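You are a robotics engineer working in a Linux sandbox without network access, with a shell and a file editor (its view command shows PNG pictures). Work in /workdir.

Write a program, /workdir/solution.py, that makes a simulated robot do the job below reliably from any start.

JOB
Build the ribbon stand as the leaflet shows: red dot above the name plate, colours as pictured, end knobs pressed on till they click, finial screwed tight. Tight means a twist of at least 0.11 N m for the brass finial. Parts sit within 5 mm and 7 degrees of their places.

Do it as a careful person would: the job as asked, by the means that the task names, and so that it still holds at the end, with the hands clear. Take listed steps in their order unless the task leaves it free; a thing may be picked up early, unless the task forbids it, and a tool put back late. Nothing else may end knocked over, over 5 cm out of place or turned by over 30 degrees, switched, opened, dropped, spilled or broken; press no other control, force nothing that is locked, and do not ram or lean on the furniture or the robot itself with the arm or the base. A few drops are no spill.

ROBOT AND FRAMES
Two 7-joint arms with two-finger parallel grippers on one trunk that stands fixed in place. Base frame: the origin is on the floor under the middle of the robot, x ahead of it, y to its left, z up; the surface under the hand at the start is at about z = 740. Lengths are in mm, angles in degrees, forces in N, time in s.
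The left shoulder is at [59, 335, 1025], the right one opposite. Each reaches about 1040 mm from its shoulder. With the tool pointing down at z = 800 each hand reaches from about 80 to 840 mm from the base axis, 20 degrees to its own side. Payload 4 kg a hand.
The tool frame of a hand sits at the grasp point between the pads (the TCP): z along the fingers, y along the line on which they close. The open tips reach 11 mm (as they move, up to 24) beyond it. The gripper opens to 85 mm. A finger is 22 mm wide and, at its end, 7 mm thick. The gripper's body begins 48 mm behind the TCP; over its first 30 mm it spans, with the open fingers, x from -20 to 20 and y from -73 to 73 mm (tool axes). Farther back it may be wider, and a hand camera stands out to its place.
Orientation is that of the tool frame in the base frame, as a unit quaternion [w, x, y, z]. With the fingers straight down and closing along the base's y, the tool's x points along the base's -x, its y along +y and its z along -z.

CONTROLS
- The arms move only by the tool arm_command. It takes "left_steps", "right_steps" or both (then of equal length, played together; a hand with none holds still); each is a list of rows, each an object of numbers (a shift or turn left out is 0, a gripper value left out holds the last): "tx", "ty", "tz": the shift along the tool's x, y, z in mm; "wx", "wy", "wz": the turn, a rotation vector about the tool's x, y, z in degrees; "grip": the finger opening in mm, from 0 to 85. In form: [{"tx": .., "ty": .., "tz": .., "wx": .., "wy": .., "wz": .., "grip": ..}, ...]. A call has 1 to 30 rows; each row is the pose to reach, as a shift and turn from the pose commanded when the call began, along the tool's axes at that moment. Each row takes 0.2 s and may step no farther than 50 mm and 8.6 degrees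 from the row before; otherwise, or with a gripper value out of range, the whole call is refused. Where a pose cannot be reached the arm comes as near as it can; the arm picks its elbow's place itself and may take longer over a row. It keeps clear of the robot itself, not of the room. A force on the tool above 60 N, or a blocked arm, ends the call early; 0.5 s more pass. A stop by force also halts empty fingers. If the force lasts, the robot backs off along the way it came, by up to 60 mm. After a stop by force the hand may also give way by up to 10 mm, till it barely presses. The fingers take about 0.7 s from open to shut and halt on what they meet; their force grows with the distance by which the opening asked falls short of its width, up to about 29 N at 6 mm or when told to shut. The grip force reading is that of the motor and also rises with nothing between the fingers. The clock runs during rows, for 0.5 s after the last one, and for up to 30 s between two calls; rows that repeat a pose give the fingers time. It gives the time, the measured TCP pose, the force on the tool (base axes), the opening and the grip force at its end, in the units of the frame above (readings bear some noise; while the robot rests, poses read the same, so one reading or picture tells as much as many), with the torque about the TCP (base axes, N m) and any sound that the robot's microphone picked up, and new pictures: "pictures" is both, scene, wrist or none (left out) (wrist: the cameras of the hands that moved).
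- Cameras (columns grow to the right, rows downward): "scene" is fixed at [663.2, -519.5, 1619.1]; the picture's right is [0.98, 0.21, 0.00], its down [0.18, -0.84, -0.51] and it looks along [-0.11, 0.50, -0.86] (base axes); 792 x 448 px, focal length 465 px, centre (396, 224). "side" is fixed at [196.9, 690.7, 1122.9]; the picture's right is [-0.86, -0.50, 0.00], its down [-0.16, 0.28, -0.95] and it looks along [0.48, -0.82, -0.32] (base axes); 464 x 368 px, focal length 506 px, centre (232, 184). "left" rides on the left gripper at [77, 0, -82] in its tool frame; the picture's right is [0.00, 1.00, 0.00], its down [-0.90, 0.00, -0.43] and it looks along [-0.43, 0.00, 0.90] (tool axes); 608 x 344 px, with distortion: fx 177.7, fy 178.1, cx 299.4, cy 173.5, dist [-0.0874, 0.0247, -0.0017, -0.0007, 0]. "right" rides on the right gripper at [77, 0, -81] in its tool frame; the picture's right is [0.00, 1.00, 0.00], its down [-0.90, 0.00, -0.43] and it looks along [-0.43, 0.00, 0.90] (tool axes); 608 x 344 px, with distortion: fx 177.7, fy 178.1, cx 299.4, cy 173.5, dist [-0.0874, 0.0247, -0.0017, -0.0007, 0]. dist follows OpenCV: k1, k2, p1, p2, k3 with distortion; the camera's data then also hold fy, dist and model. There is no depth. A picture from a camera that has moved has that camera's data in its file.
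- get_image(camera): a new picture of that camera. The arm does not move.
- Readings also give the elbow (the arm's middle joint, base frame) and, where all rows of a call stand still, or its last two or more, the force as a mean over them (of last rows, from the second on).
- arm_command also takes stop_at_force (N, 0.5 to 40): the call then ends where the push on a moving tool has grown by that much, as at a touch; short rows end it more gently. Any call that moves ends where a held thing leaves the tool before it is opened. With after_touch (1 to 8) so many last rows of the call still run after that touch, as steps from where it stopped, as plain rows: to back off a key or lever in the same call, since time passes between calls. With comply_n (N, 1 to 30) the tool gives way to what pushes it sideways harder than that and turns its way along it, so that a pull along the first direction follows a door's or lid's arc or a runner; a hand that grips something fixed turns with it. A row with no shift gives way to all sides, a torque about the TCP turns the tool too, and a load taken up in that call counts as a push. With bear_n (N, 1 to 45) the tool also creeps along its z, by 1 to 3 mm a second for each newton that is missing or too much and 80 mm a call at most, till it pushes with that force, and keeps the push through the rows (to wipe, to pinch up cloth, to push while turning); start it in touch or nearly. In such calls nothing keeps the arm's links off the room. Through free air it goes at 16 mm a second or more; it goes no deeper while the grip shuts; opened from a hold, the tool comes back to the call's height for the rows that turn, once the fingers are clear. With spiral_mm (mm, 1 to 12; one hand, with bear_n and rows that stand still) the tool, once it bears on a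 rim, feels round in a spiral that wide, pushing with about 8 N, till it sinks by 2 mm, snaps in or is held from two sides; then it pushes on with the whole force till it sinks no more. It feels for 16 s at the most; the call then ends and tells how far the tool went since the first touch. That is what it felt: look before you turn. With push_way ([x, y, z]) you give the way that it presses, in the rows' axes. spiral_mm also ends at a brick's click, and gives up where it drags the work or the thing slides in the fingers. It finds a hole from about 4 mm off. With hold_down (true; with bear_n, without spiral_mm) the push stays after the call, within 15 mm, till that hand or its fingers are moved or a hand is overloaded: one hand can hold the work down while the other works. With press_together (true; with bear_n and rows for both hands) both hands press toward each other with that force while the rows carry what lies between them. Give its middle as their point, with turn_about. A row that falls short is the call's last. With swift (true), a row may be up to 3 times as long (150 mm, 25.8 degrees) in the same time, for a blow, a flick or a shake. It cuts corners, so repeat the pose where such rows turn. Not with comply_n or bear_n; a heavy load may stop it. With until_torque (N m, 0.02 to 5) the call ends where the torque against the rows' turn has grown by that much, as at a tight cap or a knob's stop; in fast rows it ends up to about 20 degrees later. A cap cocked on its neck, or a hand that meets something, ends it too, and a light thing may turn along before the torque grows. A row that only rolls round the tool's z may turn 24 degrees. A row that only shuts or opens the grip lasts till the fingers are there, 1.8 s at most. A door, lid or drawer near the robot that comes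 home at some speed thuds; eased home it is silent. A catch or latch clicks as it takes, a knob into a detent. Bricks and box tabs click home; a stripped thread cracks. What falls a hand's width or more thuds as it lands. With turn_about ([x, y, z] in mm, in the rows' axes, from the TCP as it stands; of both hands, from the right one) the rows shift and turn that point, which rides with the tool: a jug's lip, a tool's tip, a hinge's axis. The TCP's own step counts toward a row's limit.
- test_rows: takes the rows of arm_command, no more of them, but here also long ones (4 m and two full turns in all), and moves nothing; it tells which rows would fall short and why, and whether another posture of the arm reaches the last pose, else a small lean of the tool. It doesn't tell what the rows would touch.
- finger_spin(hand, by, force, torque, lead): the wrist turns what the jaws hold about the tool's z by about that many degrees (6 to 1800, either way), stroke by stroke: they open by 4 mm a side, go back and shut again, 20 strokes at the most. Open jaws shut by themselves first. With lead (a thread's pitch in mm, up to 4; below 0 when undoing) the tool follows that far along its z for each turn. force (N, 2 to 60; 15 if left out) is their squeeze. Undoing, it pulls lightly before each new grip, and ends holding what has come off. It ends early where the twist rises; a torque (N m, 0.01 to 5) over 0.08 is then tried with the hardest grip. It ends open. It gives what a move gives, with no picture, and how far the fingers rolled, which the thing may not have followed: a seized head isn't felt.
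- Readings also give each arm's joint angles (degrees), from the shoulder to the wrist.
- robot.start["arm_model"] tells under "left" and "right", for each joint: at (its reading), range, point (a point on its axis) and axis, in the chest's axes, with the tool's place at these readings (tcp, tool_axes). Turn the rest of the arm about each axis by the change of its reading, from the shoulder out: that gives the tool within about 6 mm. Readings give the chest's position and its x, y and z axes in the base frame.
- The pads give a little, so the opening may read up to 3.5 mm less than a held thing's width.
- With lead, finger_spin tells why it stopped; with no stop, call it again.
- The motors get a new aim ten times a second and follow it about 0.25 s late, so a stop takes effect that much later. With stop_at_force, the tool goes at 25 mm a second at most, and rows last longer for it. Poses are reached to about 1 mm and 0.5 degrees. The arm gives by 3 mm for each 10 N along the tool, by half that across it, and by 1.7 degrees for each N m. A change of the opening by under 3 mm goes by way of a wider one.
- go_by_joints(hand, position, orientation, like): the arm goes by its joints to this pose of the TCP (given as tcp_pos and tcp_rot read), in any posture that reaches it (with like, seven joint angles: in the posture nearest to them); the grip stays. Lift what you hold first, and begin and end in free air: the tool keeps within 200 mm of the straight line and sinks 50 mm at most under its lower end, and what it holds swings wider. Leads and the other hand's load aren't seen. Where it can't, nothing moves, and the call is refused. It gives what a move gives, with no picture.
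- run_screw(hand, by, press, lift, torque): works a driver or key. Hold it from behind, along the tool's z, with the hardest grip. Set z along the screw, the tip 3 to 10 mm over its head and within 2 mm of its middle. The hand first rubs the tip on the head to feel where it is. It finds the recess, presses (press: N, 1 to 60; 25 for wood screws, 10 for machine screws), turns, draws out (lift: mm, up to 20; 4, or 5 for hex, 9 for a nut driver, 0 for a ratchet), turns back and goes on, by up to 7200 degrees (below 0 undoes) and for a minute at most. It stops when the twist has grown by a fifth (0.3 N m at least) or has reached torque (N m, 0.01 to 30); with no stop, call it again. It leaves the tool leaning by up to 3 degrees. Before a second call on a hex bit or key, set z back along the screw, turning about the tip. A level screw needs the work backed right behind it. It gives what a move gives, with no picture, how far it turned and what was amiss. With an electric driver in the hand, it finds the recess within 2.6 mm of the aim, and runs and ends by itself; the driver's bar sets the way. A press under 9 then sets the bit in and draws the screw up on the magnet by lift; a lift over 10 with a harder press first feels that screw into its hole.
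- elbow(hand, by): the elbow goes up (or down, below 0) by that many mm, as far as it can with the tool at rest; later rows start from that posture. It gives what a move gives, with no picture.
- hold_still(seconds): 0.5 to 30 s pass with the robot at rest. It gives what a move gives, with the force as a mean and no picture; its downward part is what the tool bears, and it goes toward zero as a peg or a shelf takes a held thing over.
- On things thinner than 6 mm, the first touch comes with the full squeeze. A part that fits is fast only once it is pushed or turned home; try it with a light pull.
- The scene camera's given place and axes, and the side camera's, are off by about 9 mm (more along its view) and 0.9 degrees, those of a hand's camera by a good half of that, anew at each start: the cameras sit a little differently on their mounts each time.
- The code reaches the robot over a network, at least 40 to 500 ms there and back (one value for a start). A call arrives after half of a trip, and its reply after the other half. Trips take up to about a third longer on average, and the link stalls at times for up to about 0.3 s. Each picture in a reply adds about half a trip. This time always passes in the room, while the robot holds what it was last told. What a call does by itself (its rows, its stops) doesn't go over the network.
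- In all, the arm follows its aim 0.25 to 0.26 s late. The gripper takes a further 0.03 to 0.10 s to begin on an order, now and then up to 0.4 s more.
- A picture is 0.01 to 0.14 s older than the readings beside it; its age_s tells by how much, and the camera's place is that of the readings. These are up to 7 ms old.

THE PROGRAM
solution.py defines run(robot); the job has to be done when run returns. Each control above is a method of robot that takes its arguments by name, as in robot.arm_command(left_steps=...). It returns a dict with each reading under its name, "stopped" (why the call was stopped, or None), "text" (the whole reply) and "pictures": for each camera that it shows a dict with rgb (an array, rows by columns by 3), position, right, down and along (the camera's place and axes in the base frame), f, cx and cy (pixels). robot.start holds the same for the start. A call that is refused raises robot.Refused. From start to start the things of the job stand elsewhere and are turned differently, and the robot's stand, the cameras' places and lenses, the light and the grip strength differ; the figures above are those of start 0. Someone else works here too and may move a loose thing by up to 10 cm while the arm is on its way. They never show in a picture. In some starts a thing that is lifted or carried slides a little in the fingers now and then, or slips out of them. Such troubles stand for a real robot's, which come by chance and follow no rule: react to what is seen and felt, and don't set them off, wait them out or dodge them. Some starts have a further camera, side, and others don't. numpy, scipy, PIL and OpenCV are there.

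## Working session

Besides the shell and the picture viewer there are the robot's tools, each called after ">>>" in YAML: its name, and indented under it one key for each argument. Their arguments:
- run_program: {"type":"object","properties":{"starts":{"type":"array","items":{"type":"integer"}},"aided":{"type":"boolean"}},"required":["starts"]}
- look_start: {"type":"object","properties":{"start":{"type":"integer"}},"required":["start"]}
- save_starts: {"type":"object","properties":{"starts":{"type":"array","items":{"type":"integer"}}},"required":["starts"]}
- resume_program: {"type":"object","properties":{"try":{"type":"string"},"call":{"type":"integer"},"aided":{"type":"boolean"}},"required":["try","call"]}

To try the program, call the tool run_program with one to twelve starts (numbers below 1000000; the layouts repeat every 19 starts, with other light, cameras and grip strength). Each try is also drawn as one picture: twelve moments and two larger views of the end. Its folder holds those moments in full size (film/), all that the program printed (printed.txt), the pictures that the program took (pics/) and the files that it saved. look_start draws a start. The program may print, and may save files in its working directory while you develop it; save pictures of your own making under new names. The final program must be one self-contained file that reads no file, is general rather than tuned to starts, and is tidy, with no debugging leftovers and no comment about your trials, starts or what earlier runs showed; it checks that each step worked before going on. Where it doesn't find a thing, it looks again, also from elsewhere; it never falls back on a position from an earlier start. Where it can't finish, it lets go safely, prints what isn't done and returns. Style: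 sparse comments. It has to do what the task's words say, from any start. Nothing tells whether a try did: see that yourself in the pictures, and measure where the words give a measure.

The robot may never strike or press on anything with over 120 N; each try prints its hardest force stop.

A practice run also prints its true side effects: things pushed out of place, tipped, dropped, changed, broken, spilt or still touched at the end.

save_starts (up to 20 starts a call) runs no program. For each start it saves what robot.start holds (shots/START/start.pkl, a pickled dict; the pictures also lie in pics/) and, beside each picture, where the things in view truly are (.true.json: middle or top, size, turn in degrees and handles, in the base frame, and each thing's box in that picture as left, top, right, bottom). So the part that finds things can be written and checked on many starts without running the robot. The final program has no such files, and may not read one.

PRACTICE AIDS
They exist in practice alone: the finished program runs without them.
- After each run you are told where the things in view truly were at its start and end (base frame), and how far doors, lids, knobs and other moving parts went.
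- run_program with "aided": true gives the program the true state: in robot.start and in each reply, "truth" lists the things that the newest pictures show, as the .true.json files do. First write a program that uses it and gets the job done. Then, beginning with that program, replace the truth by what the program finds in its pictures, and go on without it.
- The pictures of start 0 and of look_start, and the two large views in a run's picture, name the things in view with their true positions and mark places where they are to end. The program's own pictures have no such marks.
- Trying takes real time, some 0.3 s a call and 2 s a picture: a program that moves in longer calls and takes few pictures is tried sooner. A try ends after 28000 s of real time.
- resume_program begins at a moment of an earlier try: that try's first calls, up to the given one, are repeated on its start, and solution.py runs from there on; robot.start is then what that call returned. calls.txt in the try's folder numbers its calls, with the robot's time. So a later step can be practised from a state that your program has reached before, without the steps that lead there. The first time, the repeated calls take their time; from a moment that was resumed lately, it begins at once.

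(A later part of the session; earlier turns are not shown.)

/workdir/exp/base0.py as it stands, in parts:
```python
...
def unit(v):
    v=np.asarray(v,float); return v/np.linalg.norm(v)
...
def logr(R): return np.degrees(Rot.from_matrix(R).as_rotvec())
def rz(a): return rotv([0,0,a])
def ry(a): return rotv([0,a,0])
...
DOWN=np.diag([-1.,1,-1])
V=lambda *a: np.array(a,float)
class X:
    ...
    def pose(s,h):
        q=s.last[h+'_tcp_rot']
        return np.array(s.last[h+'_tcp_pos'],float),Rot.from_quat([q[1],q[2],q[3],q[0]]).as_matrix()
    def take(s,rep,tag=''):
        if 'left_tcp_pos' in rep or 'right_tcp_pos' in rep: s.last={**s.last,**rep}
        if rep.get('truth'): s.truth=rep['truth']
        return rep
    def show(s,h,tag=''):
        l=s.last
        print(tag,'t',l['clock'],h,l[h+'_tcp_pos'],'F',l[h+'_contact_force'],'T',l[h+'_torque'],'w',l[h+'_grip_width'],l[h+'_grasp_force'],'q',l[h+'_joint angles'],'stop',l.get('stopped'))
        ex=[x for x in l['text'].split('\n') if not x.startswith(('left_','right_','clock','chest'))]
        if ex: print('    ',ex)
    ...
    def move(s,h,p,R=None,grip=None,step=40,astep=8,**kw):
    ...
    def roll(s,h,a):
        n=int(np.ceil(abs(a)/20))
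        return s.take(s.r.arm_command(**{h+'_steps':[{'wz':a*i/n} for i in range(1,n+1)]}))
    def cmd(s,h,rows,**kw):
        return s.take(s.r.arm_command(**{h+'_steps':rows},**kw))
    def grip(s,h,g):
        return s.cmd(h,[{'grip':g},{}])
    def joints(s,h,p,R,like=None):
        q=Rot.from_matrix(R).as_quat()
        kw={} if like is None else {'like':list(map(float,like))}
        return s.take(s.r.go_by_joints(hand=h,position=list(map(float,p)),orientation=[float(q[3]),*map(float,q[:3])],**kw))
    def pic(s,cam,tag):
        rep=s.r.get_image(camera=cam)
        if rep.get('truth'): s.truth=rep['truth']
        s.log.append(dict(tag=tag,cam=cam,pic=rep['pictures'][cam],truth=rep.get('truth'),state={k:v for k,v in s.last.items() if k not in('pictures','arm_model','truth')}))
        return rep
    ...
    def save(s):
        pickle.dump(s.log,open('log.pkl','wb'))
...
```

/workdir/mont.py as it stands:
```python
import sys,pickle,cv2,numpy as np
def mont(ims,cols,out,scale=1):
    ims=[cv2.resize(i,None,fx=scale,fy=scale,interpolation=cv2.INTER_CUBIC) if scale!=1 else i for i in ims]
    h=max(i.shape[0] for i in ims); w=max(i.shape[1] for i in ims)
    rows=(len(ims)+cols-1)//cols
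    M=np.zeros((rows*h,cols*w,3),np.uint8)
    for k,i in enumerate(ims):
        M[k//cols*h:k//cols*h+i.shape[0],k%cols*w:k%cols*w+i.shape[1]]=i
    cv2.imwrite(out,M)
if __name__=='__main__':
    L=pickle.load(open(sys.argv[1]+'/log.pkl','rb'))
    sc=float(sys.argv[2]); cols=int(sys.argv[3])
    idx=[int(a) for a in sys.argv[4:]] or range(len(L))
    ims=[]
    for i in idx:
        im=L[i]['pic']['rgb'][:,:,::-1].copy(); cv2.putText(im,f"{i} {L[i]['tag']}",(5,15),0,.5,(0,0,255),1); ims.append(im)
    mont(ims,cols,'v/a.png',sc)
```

View /workdir/v/a.png

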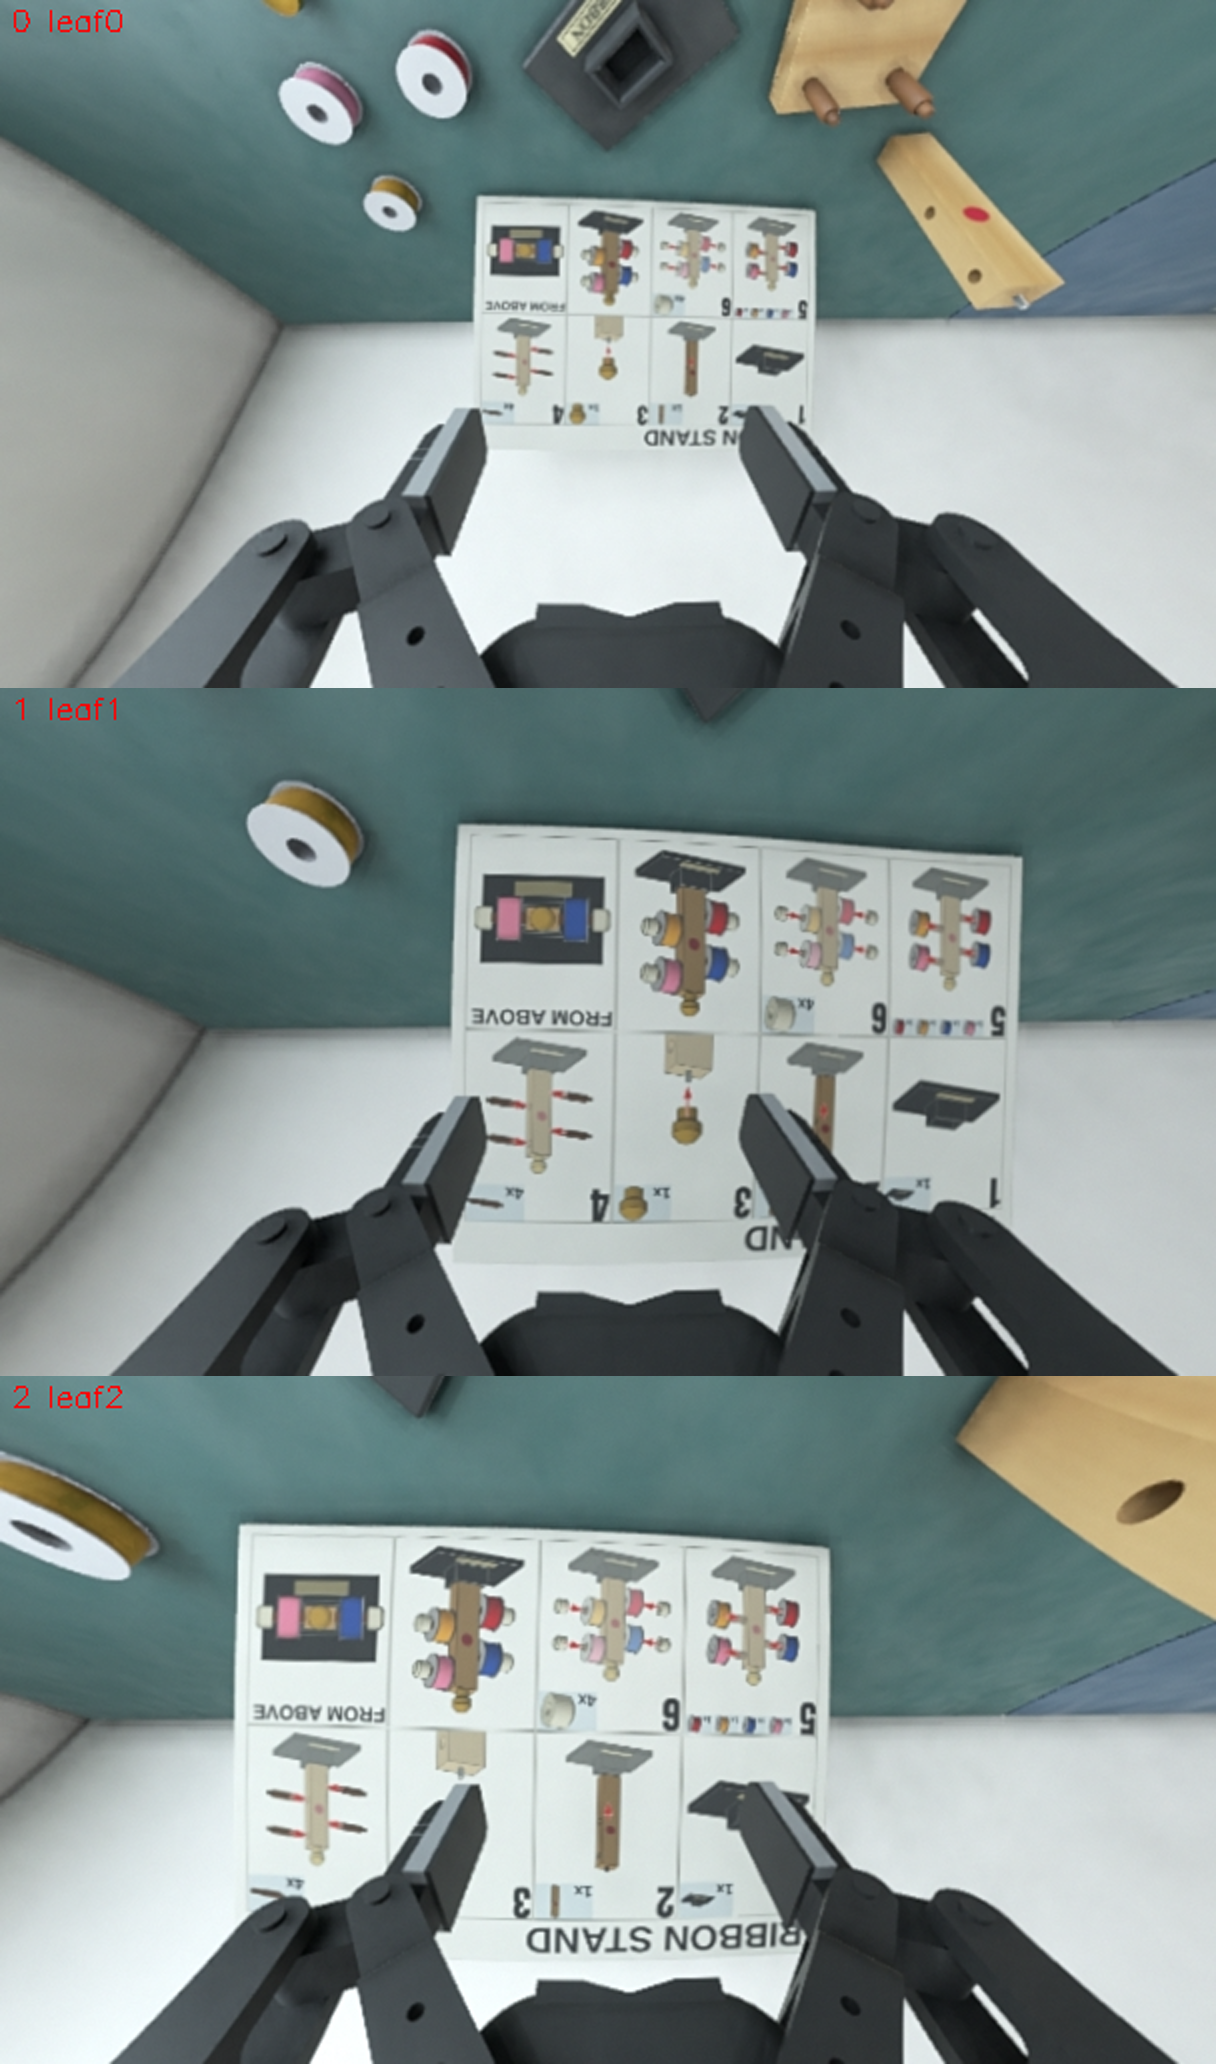

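```bash
cd /workdir; python3 mont.py runs/002_start0 1.3 2 3 4 5 7 9 10 11 15
```

```text
(no output)
```

View /workdir/v/a.png

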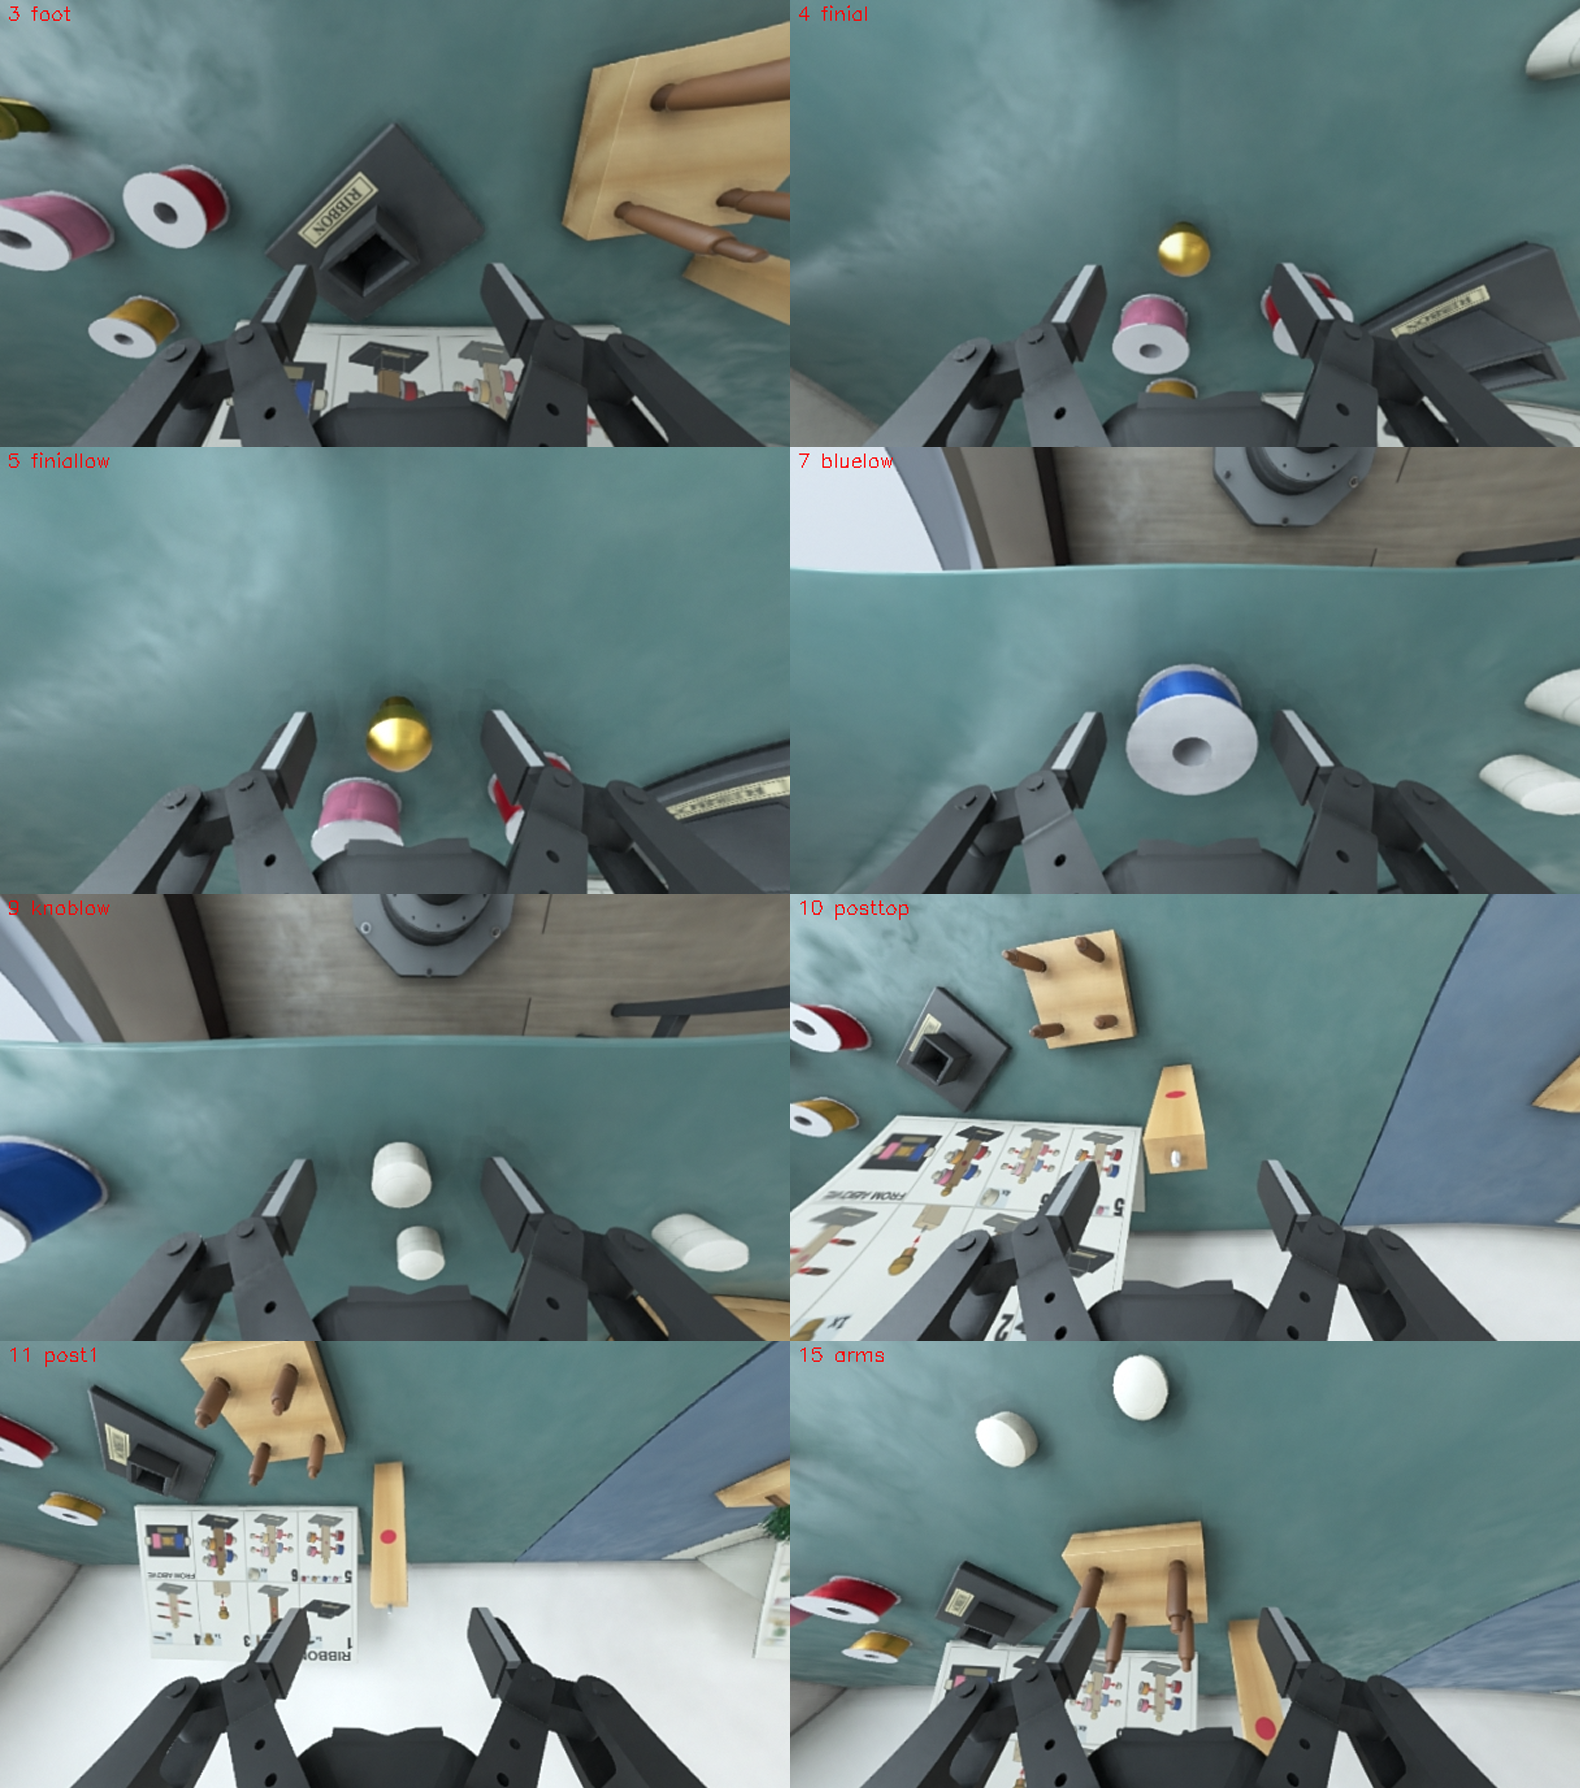

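```bash
cd /workdir; cat >> exp/base0.py <<'EOF'

MIR=np.diag([1.,-1,1])
def ik(h,p,R,sw,flip=False):
    if h=='right': p=MIR@p; R=MIR@R@MIR
    S=V(60,330,1025); W=p-309.4*R[:,2]; a,b=420.8,314.3
    d=np.linalg.norm(W-S); u=(W-S)/d
    c=(d*d-a*a-b*b)/(2*a*b)
    if abs(c)>1: return None
    q4=np.degrees(np.arccos(c))
    up=unit(V(0,0,1)-u[2]*u); out=np.cross(up,u)
    k=(a*a-b*b+d*d)/(2*d); r=np.sqrt(a*a-k*k); s=np.radians(sw)
    e=(k*u+r*(np.cos(s)*up+np.sin(s)*out))/a
    q1=-np.degrees(np.arctan2(e[1],e[0])); q2=np.degrees(np.arccos(e[2]))
    M=rz(-q1)@ry(q2); f=M.T@(W-S-a*e); q3=np.degrees(np.arctan2(f[1],f[0]))
    N=(M@rz(q3)@ry(q4)).T@R@rz(180)
    q5,q6,q7=Rot.from_matrix(N).as_euler('ZYZ',degrees=True)
    if flip: q5,q6,q7=(q5+360)%360-180,-q6,(q7+360)%360-180
    return V(q1,q2,q3,q4,q5,q6,q7)
def swivel(x,h):
    p,R=x.pose(h); E=V(*x.last[h+'_elbow'])
    if h=='right': p=MIR@p; R=MIR@R@MIR; E=MIR@E
    S=V(60,330,1025); W=p-309.4*R[:,2]; u=unit(W-S); up=unit(V(0,0,1)-u[2]*u); out=np.cross(up,u)
    return round(float(np.degrees(np.arctan2((E-S)@out,(E-S)@up))),1)
def ori(yaw,tilt): return rz(yaw)@ry(-tilt)@DOWN
EOF
cat > exp/e2.py <<'EOF'
def run(robot):
    x=X(robot); h='left'
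    def rep(tag,p,R):
        p1,R1=x.pose(h); print(tag,x.last['clock'],'err',np.round(p1-p,1),np.round(logr(R1@R.T),1),'sw',swivel(x,h),x.last[h+'_joint angles'],x.last[h+'_contact_force'],x.last['stopped'])
    try:
        print(swivel(x,'left'),swivel(x,'right'))
        x.move('right',[400,-400,1100])
        for p,R,sw in ((V(500,200,1080),ori(90,0),0),(V(500,150,1050),ori(270,45),10),(V(550,150,1050),ori(90,-60),20),(V(600,100,1050),ori(160,-40),0),(V(450,300,1050),ori(240,-40),-15)):
            q=ik(h,p,R,sw); print('want',np.round(q),sw)
            try: x.joints(h,p,R,q)
            except robot.Refused as e: print('refused',e); continue
            rep(' joints',p,R); x.show(h)
            x.cmd(h,[{}]*3); rep(' still',p,R)
            x.cmd(h,[{'tz':2}]); rep(' 2mm',p+2*R[:,2],R)
            x.cmd(h,[{'tz':-2}]); rep(' back',p,R)
            x.cmd(h,[{'tx':40},{'tx':80}]); rep(' 80',p+80*R[:,0],R)
            x.take(robot.hold_still(seconds=1)); rep(' hold',p+80*R[:,0],R)
            x.cmd(h,[{}]); rep(' still',p+80*R[:,0],R)
            x.cmd(h,[{'tx':-a} for a in (20,50,70,77,79.5,80,80)]); rep(' eased',p,R)
            x.cmd(h,[{'ty':a} for a in range(1,21)]); rep(' slow',p+20*R[:,1],R)
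            x.cmd(h,[{'ty':-10},{'ty':-20},{'ty':-20},{'ty':-20}]); rep(' rep',p,R)
            x.cmd(h,[{'ty':.5}]); rep(' .5',p+.5*R[:,1],R)
            x.cmd(h,[{'ty':.5}]); rep(' 1',p+1*R[:,1],R)
        p,R=V(480,100,1020),ori(180,0); x.joints(h,p,R,ik(h,p,R,20))
        p2,R2=V(480,-100,1100),ori(-90,-90); x.joints('right',p2,R2,ik('right',p2,R2,10)); x.show('right')
        x.move('right',V(480,-90,1120),ori(-90,-105))
        x.pic('right','g0'); x.pic('scene','s')
        x.roll(h,90); x.pic('right','g1')
        x.grip(h,15); x.pic('right','g2'); x.pic('left','g15')
        x.grip(h,0); x.pic('left','g0'); x.show(h)
        x.grip(h,40); x.pic('left','g40');x.show(h)
        x.roll(h,-180); x.pic('right','g3')
    finally:
        x.save()
EOF
cat exp/base0.py exp/e2.py > solution.py
```

```text
(no output)
```

>>> run_program:
  starts: [13]
  aided: true

```text
start 13: the program ran to its end; ended at 152 s after 77 calls; force stops 0; side effects: none; picture: runs/003_start13/film.png
truly, at the start (base frame, mm): iron foot middle [562.0, 151.0, 761.0], turned -13.0 degrees; wooden post middle [740.0, 349.0, 848.0], turned -104.0 degrees; spool arm middle [490.0, 346.0, 789.0], turned -85.0 degrees; small red ribbon spool middle [533.0, -385.0, 755.0], turned 12.0 degrees; spool arm middle [497.0, 277.0, 789.0], turned -85.0 degrees; small gold ribbon spool middle [502.0, -201.0, 755.0], turned 128.0 degrees; spool arm middle [560.0, 353.0, 789.0], turned -85.0 degrees; small blue ribbon spool middle [395.0, -154.0, 755.0], turned -76.0 degrees; spool arm middle [567.0, 283.0, 789.0], turned -85.0 degrees; small pink ribbon spool middle [630.0, -55.0, 755.0], turned 31.0 degrees; brass finial middle [584.0, -246.0, 758.0], turned -110.0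 degrees; end knob middle [445.0, 208.0, 750.0], turned -82.0 degrees; end knob middle [413.0, 93.0, 750.0], turned -97.0 degrees; end knob middle [418.0, 23.0, 750.0], turned 49.0 degrees; end knob middle [583.0, -149.0, 750.0], turned 64.0 degrees; arm holder middle [529.0, 315.0, 755.0], turned -85.0 degrees
truly, at the end (base frame, mm): iron foot middle [562.0, 151.0, 761.0], turned -13.0 degrees; wooden post middle [740.0, 349.0, 848.0], turned -104.0 degrees; spool arm middle [490.0, 346.0, 789.0], turned -85.0 degrees; small red ribbon spool middle [533.0, -385.0, 755.0], turned 12.0 degrees; spool arm middle [497.0, 277.0, 789.0], turned -85.0 degrees; small gold ribbon spool middle [502.0, -201.0, 755.0], turned 128.0 degrees; spool arm middle [560.0, 353.0, 789.0], turned -85.0 degrees; small blue ribbon spool middle [395.0, -154.0, 755.0], turned -76.0 degrees; spool arm middle [567.0, 283.0, 789.0], turned -85.0 degrees; small pink ribbon spool middle [630.0, -55.0, 755.0], turned 31.0 degrees; brass finial middle [584.0, -246.0, 758.0], turned -110.0 degrees; end knob middle [445.0, 208.0, 750.0], turned -82.0 degrees; end knob middle [413.0, 93.0, 750.0], turned -97.0 degrees; end knob middle [418.0, 23.0, 750.0], turned 49.0 degrees; end knob middle [583.0, -149.0, 750.0], turned 64.0 degrees; arm holder middle [529.0, 315.0, 755.0], turned -85.0 degrees
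3] [-0.   0.1 -0.1] sw 1.4 [23.8, 15.1, -0.6, 102.1, 6.9, 23.2, -9.6] [0.1, -0.7, -0.6] None
 1 104.6 err [ 0.6 -0.5  0.6] [-0.   0.1 -0.1] sw 1.3 [24.1, 15.1, -0.4, 102.0, 7.1, 23.3, -9.9] [-0.6, 0.6, -0.6] None
want [  76.   15.   51.  108.   32.   63. -101.] -15
 joints 110.2 err [0.2 0.3 0.2] [-0.1  0.  -0.3] sw -12.1 [75.5, 13.1, 49.9, 109.3, 33.7, 63.7, -102.0] [0.3, 0.1, 0.9] None
 t 110.2 left [450.2, 300.3, 1050.2] F [0.3, 0.1, 0.9] T [-0.04, 0.01, -0.01] w 85.4 0.1 q [75.5, 13.1, 49.9, 109.3, 33.7, 63.7, -102.0] stop None
 still 111.5 err [0.3 0.2 0.1] [-0.1  0.  -0.3] sw -12.1 [75.5, 13.2, 49.9, 109.3, 33.7, 63.7, -102.0] [0.0, -0.5, -0.5] None
 2mm 112.5 err [0.1 0.2 0.6] [-0.1  0.  -0.3] sw -12.1 [75.3, 13.2, 49.9, 109.5, 33.8, 63.3, -102.0] [-0.3, 0.3, 0.1] None
 back 113.5 err [0.  0.  0.3] [-0.1  0.  -0.3] sw -12.1 [75.5, 13.1, 49.8, 109.3, 33.7, 63.7, -102.0] [-1.0, -0.6, -0.1] None
 80 114.8 err [ 0.3 -0.4  0.5] [-0.2  0.1 -0.2] sw -9.5 [68.8, 9.5, 52.0, 102.5, 34.6, 66.2, -90.4] [0.0, -0.1, 0.1] None
 hold 116.6 err [ 0.2 -0.2  0.5] [-0.1  0.  -0.3] sw -9.5 [68.9, 9.5, 52.0, 102.6, 34.7, 66.2, -90.4] [-0.4, -0.2, 0.3] None
 still 117.5 err [ 0.2 -0.2  0.5] [-0.1  0.  -0.3] sw -9.5 [68.9, 9.5, 52.0, 102.6, 34.7, 66.2, -90.4] [0.4, -0.2, 0.5] None
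 eased 119.7 err [-0.4 -0.1 -0.1] [-0.1  0.  -0.3] sw -11.3 [74.5, 12.9, 48.5, 109.3, 34.1, 64.0, -102.5] [0.3, -0.5, 0.2] None
 slow 124.5 err [-0.9  0.2 -0.7] [-0.1  0.  -0.3] sw -14.2 [72.1, 15.9, 47.9, 106.2, 31.8, 63.3, -100.1] [0.5, -0.3, 0.5] None
 rep 126.1 err [-0.6  0.1 -0.8] [-0.1  0.  -0.3] sw -11.5 [74.3, 12.9, 48.2, 109.4, 34.2, 63.9, -102.7] [0.5, -0.4, 0.2] None
 .5 127.1 err [-0.8  0.2 -0.8] [-0.1  0.  -0.3] sw -11.5 [74.3, 12.9, 48.2, 109.4, 34.2, 63.9, -102.7] [-0.6, -0.4, 0.8] None
 1 128.0 err [0.2 0.1 0.3] [-0.1  0.  -0.3] sw -11.3 [74.1, 13.0, 48.2, 109.1, 34.0, 63.9, -102.4] [0.1, 0.1, -0.1] None
 t 138.3 right [479.8, -100.4, 1100.1] F [0.7, 0.2, 0.1] T [0.01, 0.01, -0.05] w 85.2 0.1 q [-22.6, 38.6, -17.1, 109.0, -76.7, 86.6, 145.0] stop None
 t 146.6 left [480.0, 100.0, 1019.6] F [-0.5, -0.5, -0.7] T [0.0, 0.02, -0.03] w 0.0 25.4 q [-9.3, 47.0, -81.1, 78.4, 46.3, 91.5, 23.7] stop None
     ["left joints allow a turn about the tool's z of: [160.0, -230.0]"]
 t 148.6 left [479.9, 100.0, 1019.6] F [0.6, 0.1, 0.0] T [-0.03, -0.01, 0.02] w 40.0 0.0 q [-9.3, 47.0, -81.1, 78.4, 46.3, 91.5, 23.7] stop None
     ["left joints allow a turn about the tool's z of: [160.0, -230.0]"]
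```

```bash
cd /workdir; d=$(ls -d runs/* | tail -1); grep -v "allow a turn" $d/printed.txt | cut -c1-170 | head -60
```

```text
16.0 18.0
want [16. 20.  0. 75. -0. 84. 74.] 0
 joints 7.4 err [-0.4 -0.4 -0.4] [0.  0.2 0. ] sw 2.5 [14.3, 20.6, -3.1, 74.9, 1.0, 84.8, 72.7] [-0.5, -0.1, 0.2] None
 t 7.4 left [499.6, 199.6, 1079.6] F [-0.5, -0.1, 0.2] T [-0.01, 0.03, 0.02] w 85.4 0.0 q [14.3, 20.6, -3.1, 74.9, 1.0, 84.8, 72.7] stop None
 still 8.8 err [-0.4 -0.2 -0.5] [0.  0.3 0. ] sw 2.5 [14.3, 20.6, -3.1, 74.9, 1.0, 84.8, 72.7] [-0.2, 0.7, -0.3] None
 2mm 9.8 err [-0.3 -0.3  0.3] [0.  0.2 0. ] sw 2.5 [14.3, 20.6, -3.1, 75.1, 1.0, 84.5, 72.7] [0.0, 0.6, -0.4] None
 back 10.8 err [-0.1 -0.4  0.1] [0.  0.2 0. ] sw 2.5 [14.3, 20.6, -3.1, 74.8, 1.0, 84.9, 72.7] [-0.4, 0.5, 0.0] None
 80 12.2 err [-0.2 -1.4  0.2] [-0.2  0.   0. ] sw 3.0 [23.8, 24.5, -2.8, 68.8, 1.1, 86.7, 63.6] [0.7, -0.5, 0.0] None
 hold 13.9 err [-0.4 -1.   0.3] [-0.2  0.   0. ] sw 3.8 [23.7, 24.5, -2.8, 68.9, 1.0, 86.6, 63.7] [0.0, 0.3, -0.8] None
 still 14.8 err [-0.4 -0.9  0.3] [-0.2  0.   0. ] sw 3.8 [23.7, 24.5, -2.8, 68.9, 1.0, 86.6, 63.7] [0.1, -0.4, 0.0] None
 eased 17.0 err [ 0.1 -0.4  0.5] [-0.2  0.   0. ] sw 2.1 [15.1, 20.3, -1.8, 75.1, 0.5, 84.6, 73.2] [-0.4, 0.5, 0.1] None
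 slow 21.8 err [-0.2  0.4  0.2] [-0.1 -0.1  0. ] sw 2.5 [15.4, 17.6, -2.1, 79.1, 0.5, 83.2, 72.5] [-0.6, 0.1, 0.1] None
 rep 23.4 err [-0.4 -0.3  0.1] [-0.2  0.   0. ] sw 3.1 [14.9, 20.3, -2.0, 75.2, 0.6, 84.5, 73.1] [0.3, -0.1, 0.5] None
 .5 24.4 err [ 0.1 -0.3  0.3] [-0.2  0.   0. ] sw 3.1 [14.9, 20.3, -2.0, 75.2, 0.6, 84.5, 73.1] [0.1, -0.5, 0.0] None
 1 25.3 err [0.1 0.5 0.3] [-0.2  0.   0. ] sw 2.4 [14.9, 20.2, -2.0, 75.4, 0.6, 84.4, 73.2] [-0.8, -0.8, -0.3] None
want [-20.  24. -22.  95. -39.  69. -73.] 10
 joints 33.7 err [0.4 0.5 0.4] [-0.1 -0.4 -0. ] sw 10.5 [-19.4, 24.2, -20.2, 94.2, -40.0, 69.1, -72.1] [-0.1, -0.1, -0.6] None
 t 33.7 left [500.4, 150.5, 1050.4] F [-0.1, -0.1, -0.6] T [0.0, -0.02, 0.03] w 85.4 0.1 q [-19.4, 24.2, -20.2, 94.2, -40.0, 69.1, -72.1] stop None
 still 35.1 err [0.3 0.3 0.2] [-0.2 -0.3 -0.2] sw 10.5 [-19.4, 24.2, -20.2, 94.2, -40.0, 69.1, -72.0] [-0.5, -0.1, 0.0] None
 2mm 36.1 err [ 0.   0.  -0.4] [-0.2 -0.3 -0.2] sw 10.1 [-19.3, 24.3, -20.3, 94.5, -40.1, 68.6, -71.9] [0.6, -0.1, 1.1] None
 back 37.0 err [-0.5  0.6 -0.2] [-0.2 -0.3 -0.2] sw 10.9 [-19.5, 24.2, -20.2, 94.4, -40.1, 69.0, -71.9] [-0.3, 0.2, -0.2] None
 80 38.2 err [-0.8  0.  -0.4] [-0.4 -0.  -0.1] sw 11.0 [-26.0, 29.6, -19.6, 97.9, -38.8, 67.2, -62.0] [0.2, -1.0, -0.5] None
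 hold 40.0 err [-0.4  0.4 -0.3] [-0.2  0.1 -0. ] sw 11.5 [-25.8, 29.5, -19.5, 97.9, -38.7, 67.2, -62.2] [0.0, -0.4, 0.3] None
 still 41.0 err [-0.4  0.4 -0.3] [-0.2  0.1 -0. ] sw 11.5 [-25.8, 29.5, -19.5, 97.9, -38.7, 67.2, -62.2] [0.1, -0.3, -0.4] None
 eased 43.1 err [-0.1  0.1  0.5] [-0.1  0.   0. ] sw 10.7 [-19.7, 24.4, -20.7, 94.1, -39.7, 69.1, -72.6] [0.0, 0.6, 0.0] None
 slow 48.1 err [-0.1  0.  -0.8] [-0.1  0.   0. ] sw 11.2 [-18.5, 26.9, -20.2, 90.2, -38.9, 69.8, -74.0] [0.0, 0.8, -0.3] None
 rep 49.6 err [-0.2 -0.1  0.4] [-0.1  0.   0. ] sw 10.5 [-19.5, 24.3, -20.5, 94.1, -39.9, 69.1, -72.5] [0.3, 1.3, -0.2] None
 .5 50.6 err [-0.6 -0.1  0.2] [-0.1  0.   0. ] sw 11.0 [-19.5, 24.3, -20.5, 94.1, -39.9, 69.1, -72.5] [0.8, 0.1, 0.1] None
 1 51.5 err [ 0.3 -0.4  0.2] [-0.1  0.1 -0.1] sw 11.1 [-19.4, 24.5, -20.4, 93.8, -39.8, 69.2, -72.7] [-0.8, -0.2, -1.2] None
want [-30.  37. -32.  89. -45.  69. 113.] 20
 joints 61.9 err [0.  0.  0.2] [-0.1  0.   0. ] sw 22.0 [-29.8, 37.9, -32.2, 88.4, -44.5, 69.2, 113.5] [0.2, 0.3, 0.5] None
 t 61.9 left [550.0, 150.0, 1050.2] F [0.2, 0.3, 0.5] T [0.01, 0.0, -0.02] w 85.4 0.1 q [-29.8, 37.9, -32.2, 88.4, -44.5, 69.2, 113.5] stop None
 still 63.2 err [-0.2  0.1  0.1] [-0.1  0.   0. ] sw 21.9 [-29.8, 37.9, -32.2, 88.4, -44.5, 69.2, 113.4] [0.2, 0.3, -0.1] None
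 2mm 64.2 err [-0.1  0.  -0.2] [-0.1  0.   0. ] sw 22.2 [-29.6, 38.1, -32.2, 88.5, -44.5, 68.9, 113.5] [0.3, 0.5, -0.2] None
 back 65.2 err [ 0.  -0.2 -0.1] [-0.1  0.   0. ] sw 21.4 [-29.8, 38.0, -32.2, 88.4, -44.4, 69.2, 113.4] [0.2, -0.7, -0.5] None
 80 66.4 err [0.1 0.3 1.4] [ 0.1 -0.1  0.2] sw 20.2 [-26.0, 32.6, -33.4, 82.9, -45.3, 72.0, 103.2] [0.4, 1.2, -0.1] None
 hold 68.1 err [-0.2  0.4  1. ] [-0.2 -0.1  0. ] sw 20.2 [-26.1, 32.7, -33.5, 83.1, -45.5, 72.0, 103.5] [-0.2, 0.0, 0.2] None
 still 69.1 err [-0.3  0.4  1. ] [-0.2 -0.1  0. ] sw 20.2 [-26.1, 32.7, -33.5, 83.1, -45.5, 72.0, 103.5] [-0.7, -0.3, 0.6] None
 eased 71.2 err [ 0.   0.1 -0.2] [-0.1  0.   0. ] sw 21.9 [-30.0, 38.1, -32.6, 88.3, -44.2, 69.0, 113.2] [0.1, 0.3, -1.1] None
 slow 76.1 err [ 0.1 -0.9 -0.1] [-0.2 -0.1  0. ] sw 21.1 [-31.7, 36.0, -33.4, 92.5, -45.2, 68.1, 115.1] [0.5, 0.0, 1.1] None
 rep 77.7 err [ 0.1 -0.3 -0.3] [-0.1  0.   0. ] sw 22.1 [-30.1, 38.2, -32.7, 88.4, -44.1, 69.0, 113.2] [0.0, -0.2, -0.4] None
 .5 78.7 err [ 0.5 -0.3 -0.1] [-0.2 -0.1  0. ] sw 21.8 [-30.1, 38.1, -32.8, 88.4, -44.1, 68.9, 113.2] [0.0, -0.5, -0.5] None
 1 79.6 err [-0.5  0.  -0.1] [-0.2 -0.1  0. ] sw 22.2 [-30.2, 38.0, -32.8, 88.7, -44.2, 68.9, 113.3] [-0.3, 0.2, -0.7] None
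want [ 25.  15.   0. 102.   8.  23. -11.] 0
 joints 86.8 err [-0.1  0.1  0.1] [-0.   0.1 -0.1] sw 1.6 [23.9, 15.0, -0.4, 102.2, 6.8, 23.1, -9.4] [0.7, -0.3, 0.2] None
 t 86.8 left [599.9, 100.1, 1050.1] F [0.7, -0.3, 0.2] T [0.03, -0.01, 0.01] w 85.4 0.1 q [23.9, 15.0, -0.4, 102.2, 6.8, 23.1, -9.4] stop None
 still 88.2 err [0.  0.2 0.1] [-0.   0.1 -0.1] sw 1.6 [23.9, 15.0, -0.5, 102.1, 6.8, 23.1, -9.4] [0.3, -0.5, -0.8] None
 2mm 89.2 err [-0.6 -0.1  0.4] [-0.   0.1 -0.1] sw 1.1 [24.0, 15.2, -0.4, 102.1, 6.9, 23.0, -9.6] [-0.1, -0.1, 0.3] None
 back 90.2 err [-0.1  0.4  0.1] [-0.   0.1 -0.1] sw 1.4 [23.9, 15.0, -0.5, 102.2, 6.8, 23.1, -9.4] [-0.5, 0.0, 0.7] None
 80 91.4 err [-0.4 -0.1 -0.7] [ 0.1  0.4 -0.2] sw 2.0 [22.6, 20.5, -1.6, 84.3, 4.9, 35.8, -6.7] [0.4, -0.1, 0.2] None
 hold 93.1 err [-0.8 -0.2 -0.4] [-0.   0.1 -0.1] sw 2.1 [22.6, 20.3, -1.6, 84.6, 5.0, 35.3, -6.8] [-0.3, 0.1, 0.6] None
 still 94.1 err [-0.8 -0.2 -0.4] [-0.   0.1 -0.1] sw 2.3 [22.6, 20.3, -1.6, 84.6, 5.0, 35.3, -6.8] [-0.4, 0.2, -0.3] None
 eased 96.3 err [-0.4 -0.3  0.6] [-0.   0.1 -0.1] sw 1.3 [23.9, 15.0, -0.5, 102.1, 6.9, 23.2, -9.6] [0.5, 0.2, 1.1] None
 slow 101.0 err [ 0.2 -0.3  0.4] [-0.   0.1 -0.1] sw 1.0 [28.5, 15.3, 1.6, 101.8, 9.9, 23.6, -14.7] [0.3, 0.8, -1.1] None
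 rep 102.6 err [ 0.1 -0.4  0.4] [-0.   0.1 -0.1] sw 1.4 [23.8, 15.1, -0.6, 102.1, 6.9, 23.2, -9.6] [-0.8, -0.6, -0.7] None
 .5 103.5 err [0.3 0.2 0.3] [-0.   0.1 -0.1] sw 1.4 [23.8, 15.1, -0.6, 102.1, 6.9, 23.2, -9.6] [0.1, -0.7, -0.6] None
 1 104.6 err [ 0.6 -0.5  0.6] [-0.   0.1 -0.1] sw 1.3 [24.1, 15.1, -0.4, 102.0, 7.1, 23.3, -9.9] [-0.6, 0.6, -0.6] None
want [  76.   15.   51.  108.   32.   63. -101.] -15
 joints 110.2 err [0.2 0.3 0.2] [-0.1  0.  -0.3] sw -12.1 [75.5, 13.1, 49.9, 109.3, 33.7, 63.7, -102.0] [0.3, 0.1, 0.9] None
 t 110.2 left [450.2, 300.3, 1050.2] F [0.3, 0.1, 0.9] T [-0.04, 0.01, -0.01] w 85.4 0.1 q [75.5, 13.1, 49.9, 109.3, 33.7, 63.7, -102.0] stop None
```

```bash
cd /workdir; cat > geo.py <<'EOF'
import sys; sys.path.insert(0,'exp')
from base0 import *
from mont import mont
def proj(pic,P):
    P=np.asarray(P,float)-pic['position']
    z=P@pic['along']; x=P@pic['right']/z; y=P@pic['down']/z
    if 'dist' in pic:
        k1,k2,p1,p2,k3=pic['dist']; r=x*x+y*y; g=1+k1*r+k2*r*r
        x,y=x*g+2*p1*x*y+p2*(r+2*x*x),y*g+p1*(r+2*y*y)+2*p2*x*y
    return np.stack([pic['f']*x+pic['cx'],pic.get('fy',pic['f'])*y+pic['cy']],-1)
def pose(st,h):
    q=st[h+'_tcp_rot']; return np.array(st[h+'_tcp_pos']),Rot.from_quat([q[1],q[2],q[3],q[0]]).as_matrix()
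def poly(im,uv,sc,col):
    cv2.polylines(im,[np.int32(((uv+.5)*sc-.5)*16)],False,col,1,cv2.LINE_AA,4)
EOF
cat > t.py <<'EOF'
from geo import *
L=pickle.load(open('runs/003_start13/log.pkl','rb'))
ims=[]
for i in (0,2,3):
    e=L[i]; sc=3; im=cv2.resize(e['pic']['rgb'][:,:,::-1],None,fx=sc,fy=sc,interpolation=cv2.INTER_CUBIC)
    p,R=pose(e['state'],'left'); ax=0 if i==0 else 1
    for a in range(-100,101,50):
        poly(im,proj(e['pic'],p+a*R[:,ax]+np.linspace(-300,0,20)[:,None]*R[:,2]),sc,(0,0,255) if a else (0,255,0))
    for z in range(-300,1,50):
        poly(im,proj(e['pic'],p+z*R[:,2]+np.linspace(-100,100,20)[:,None]*R[:,ax]),sc,(0,0,255) if z else (0,255,0))
    ims.append(im[::-1,::-1][:,500:1300] if i==0 else im[::-1,::-1][:,650:1150])
cv2.imwrite('v/a.png',np.hstack(ims))
EOF
python3 t.py
```

```text
(no output)
```

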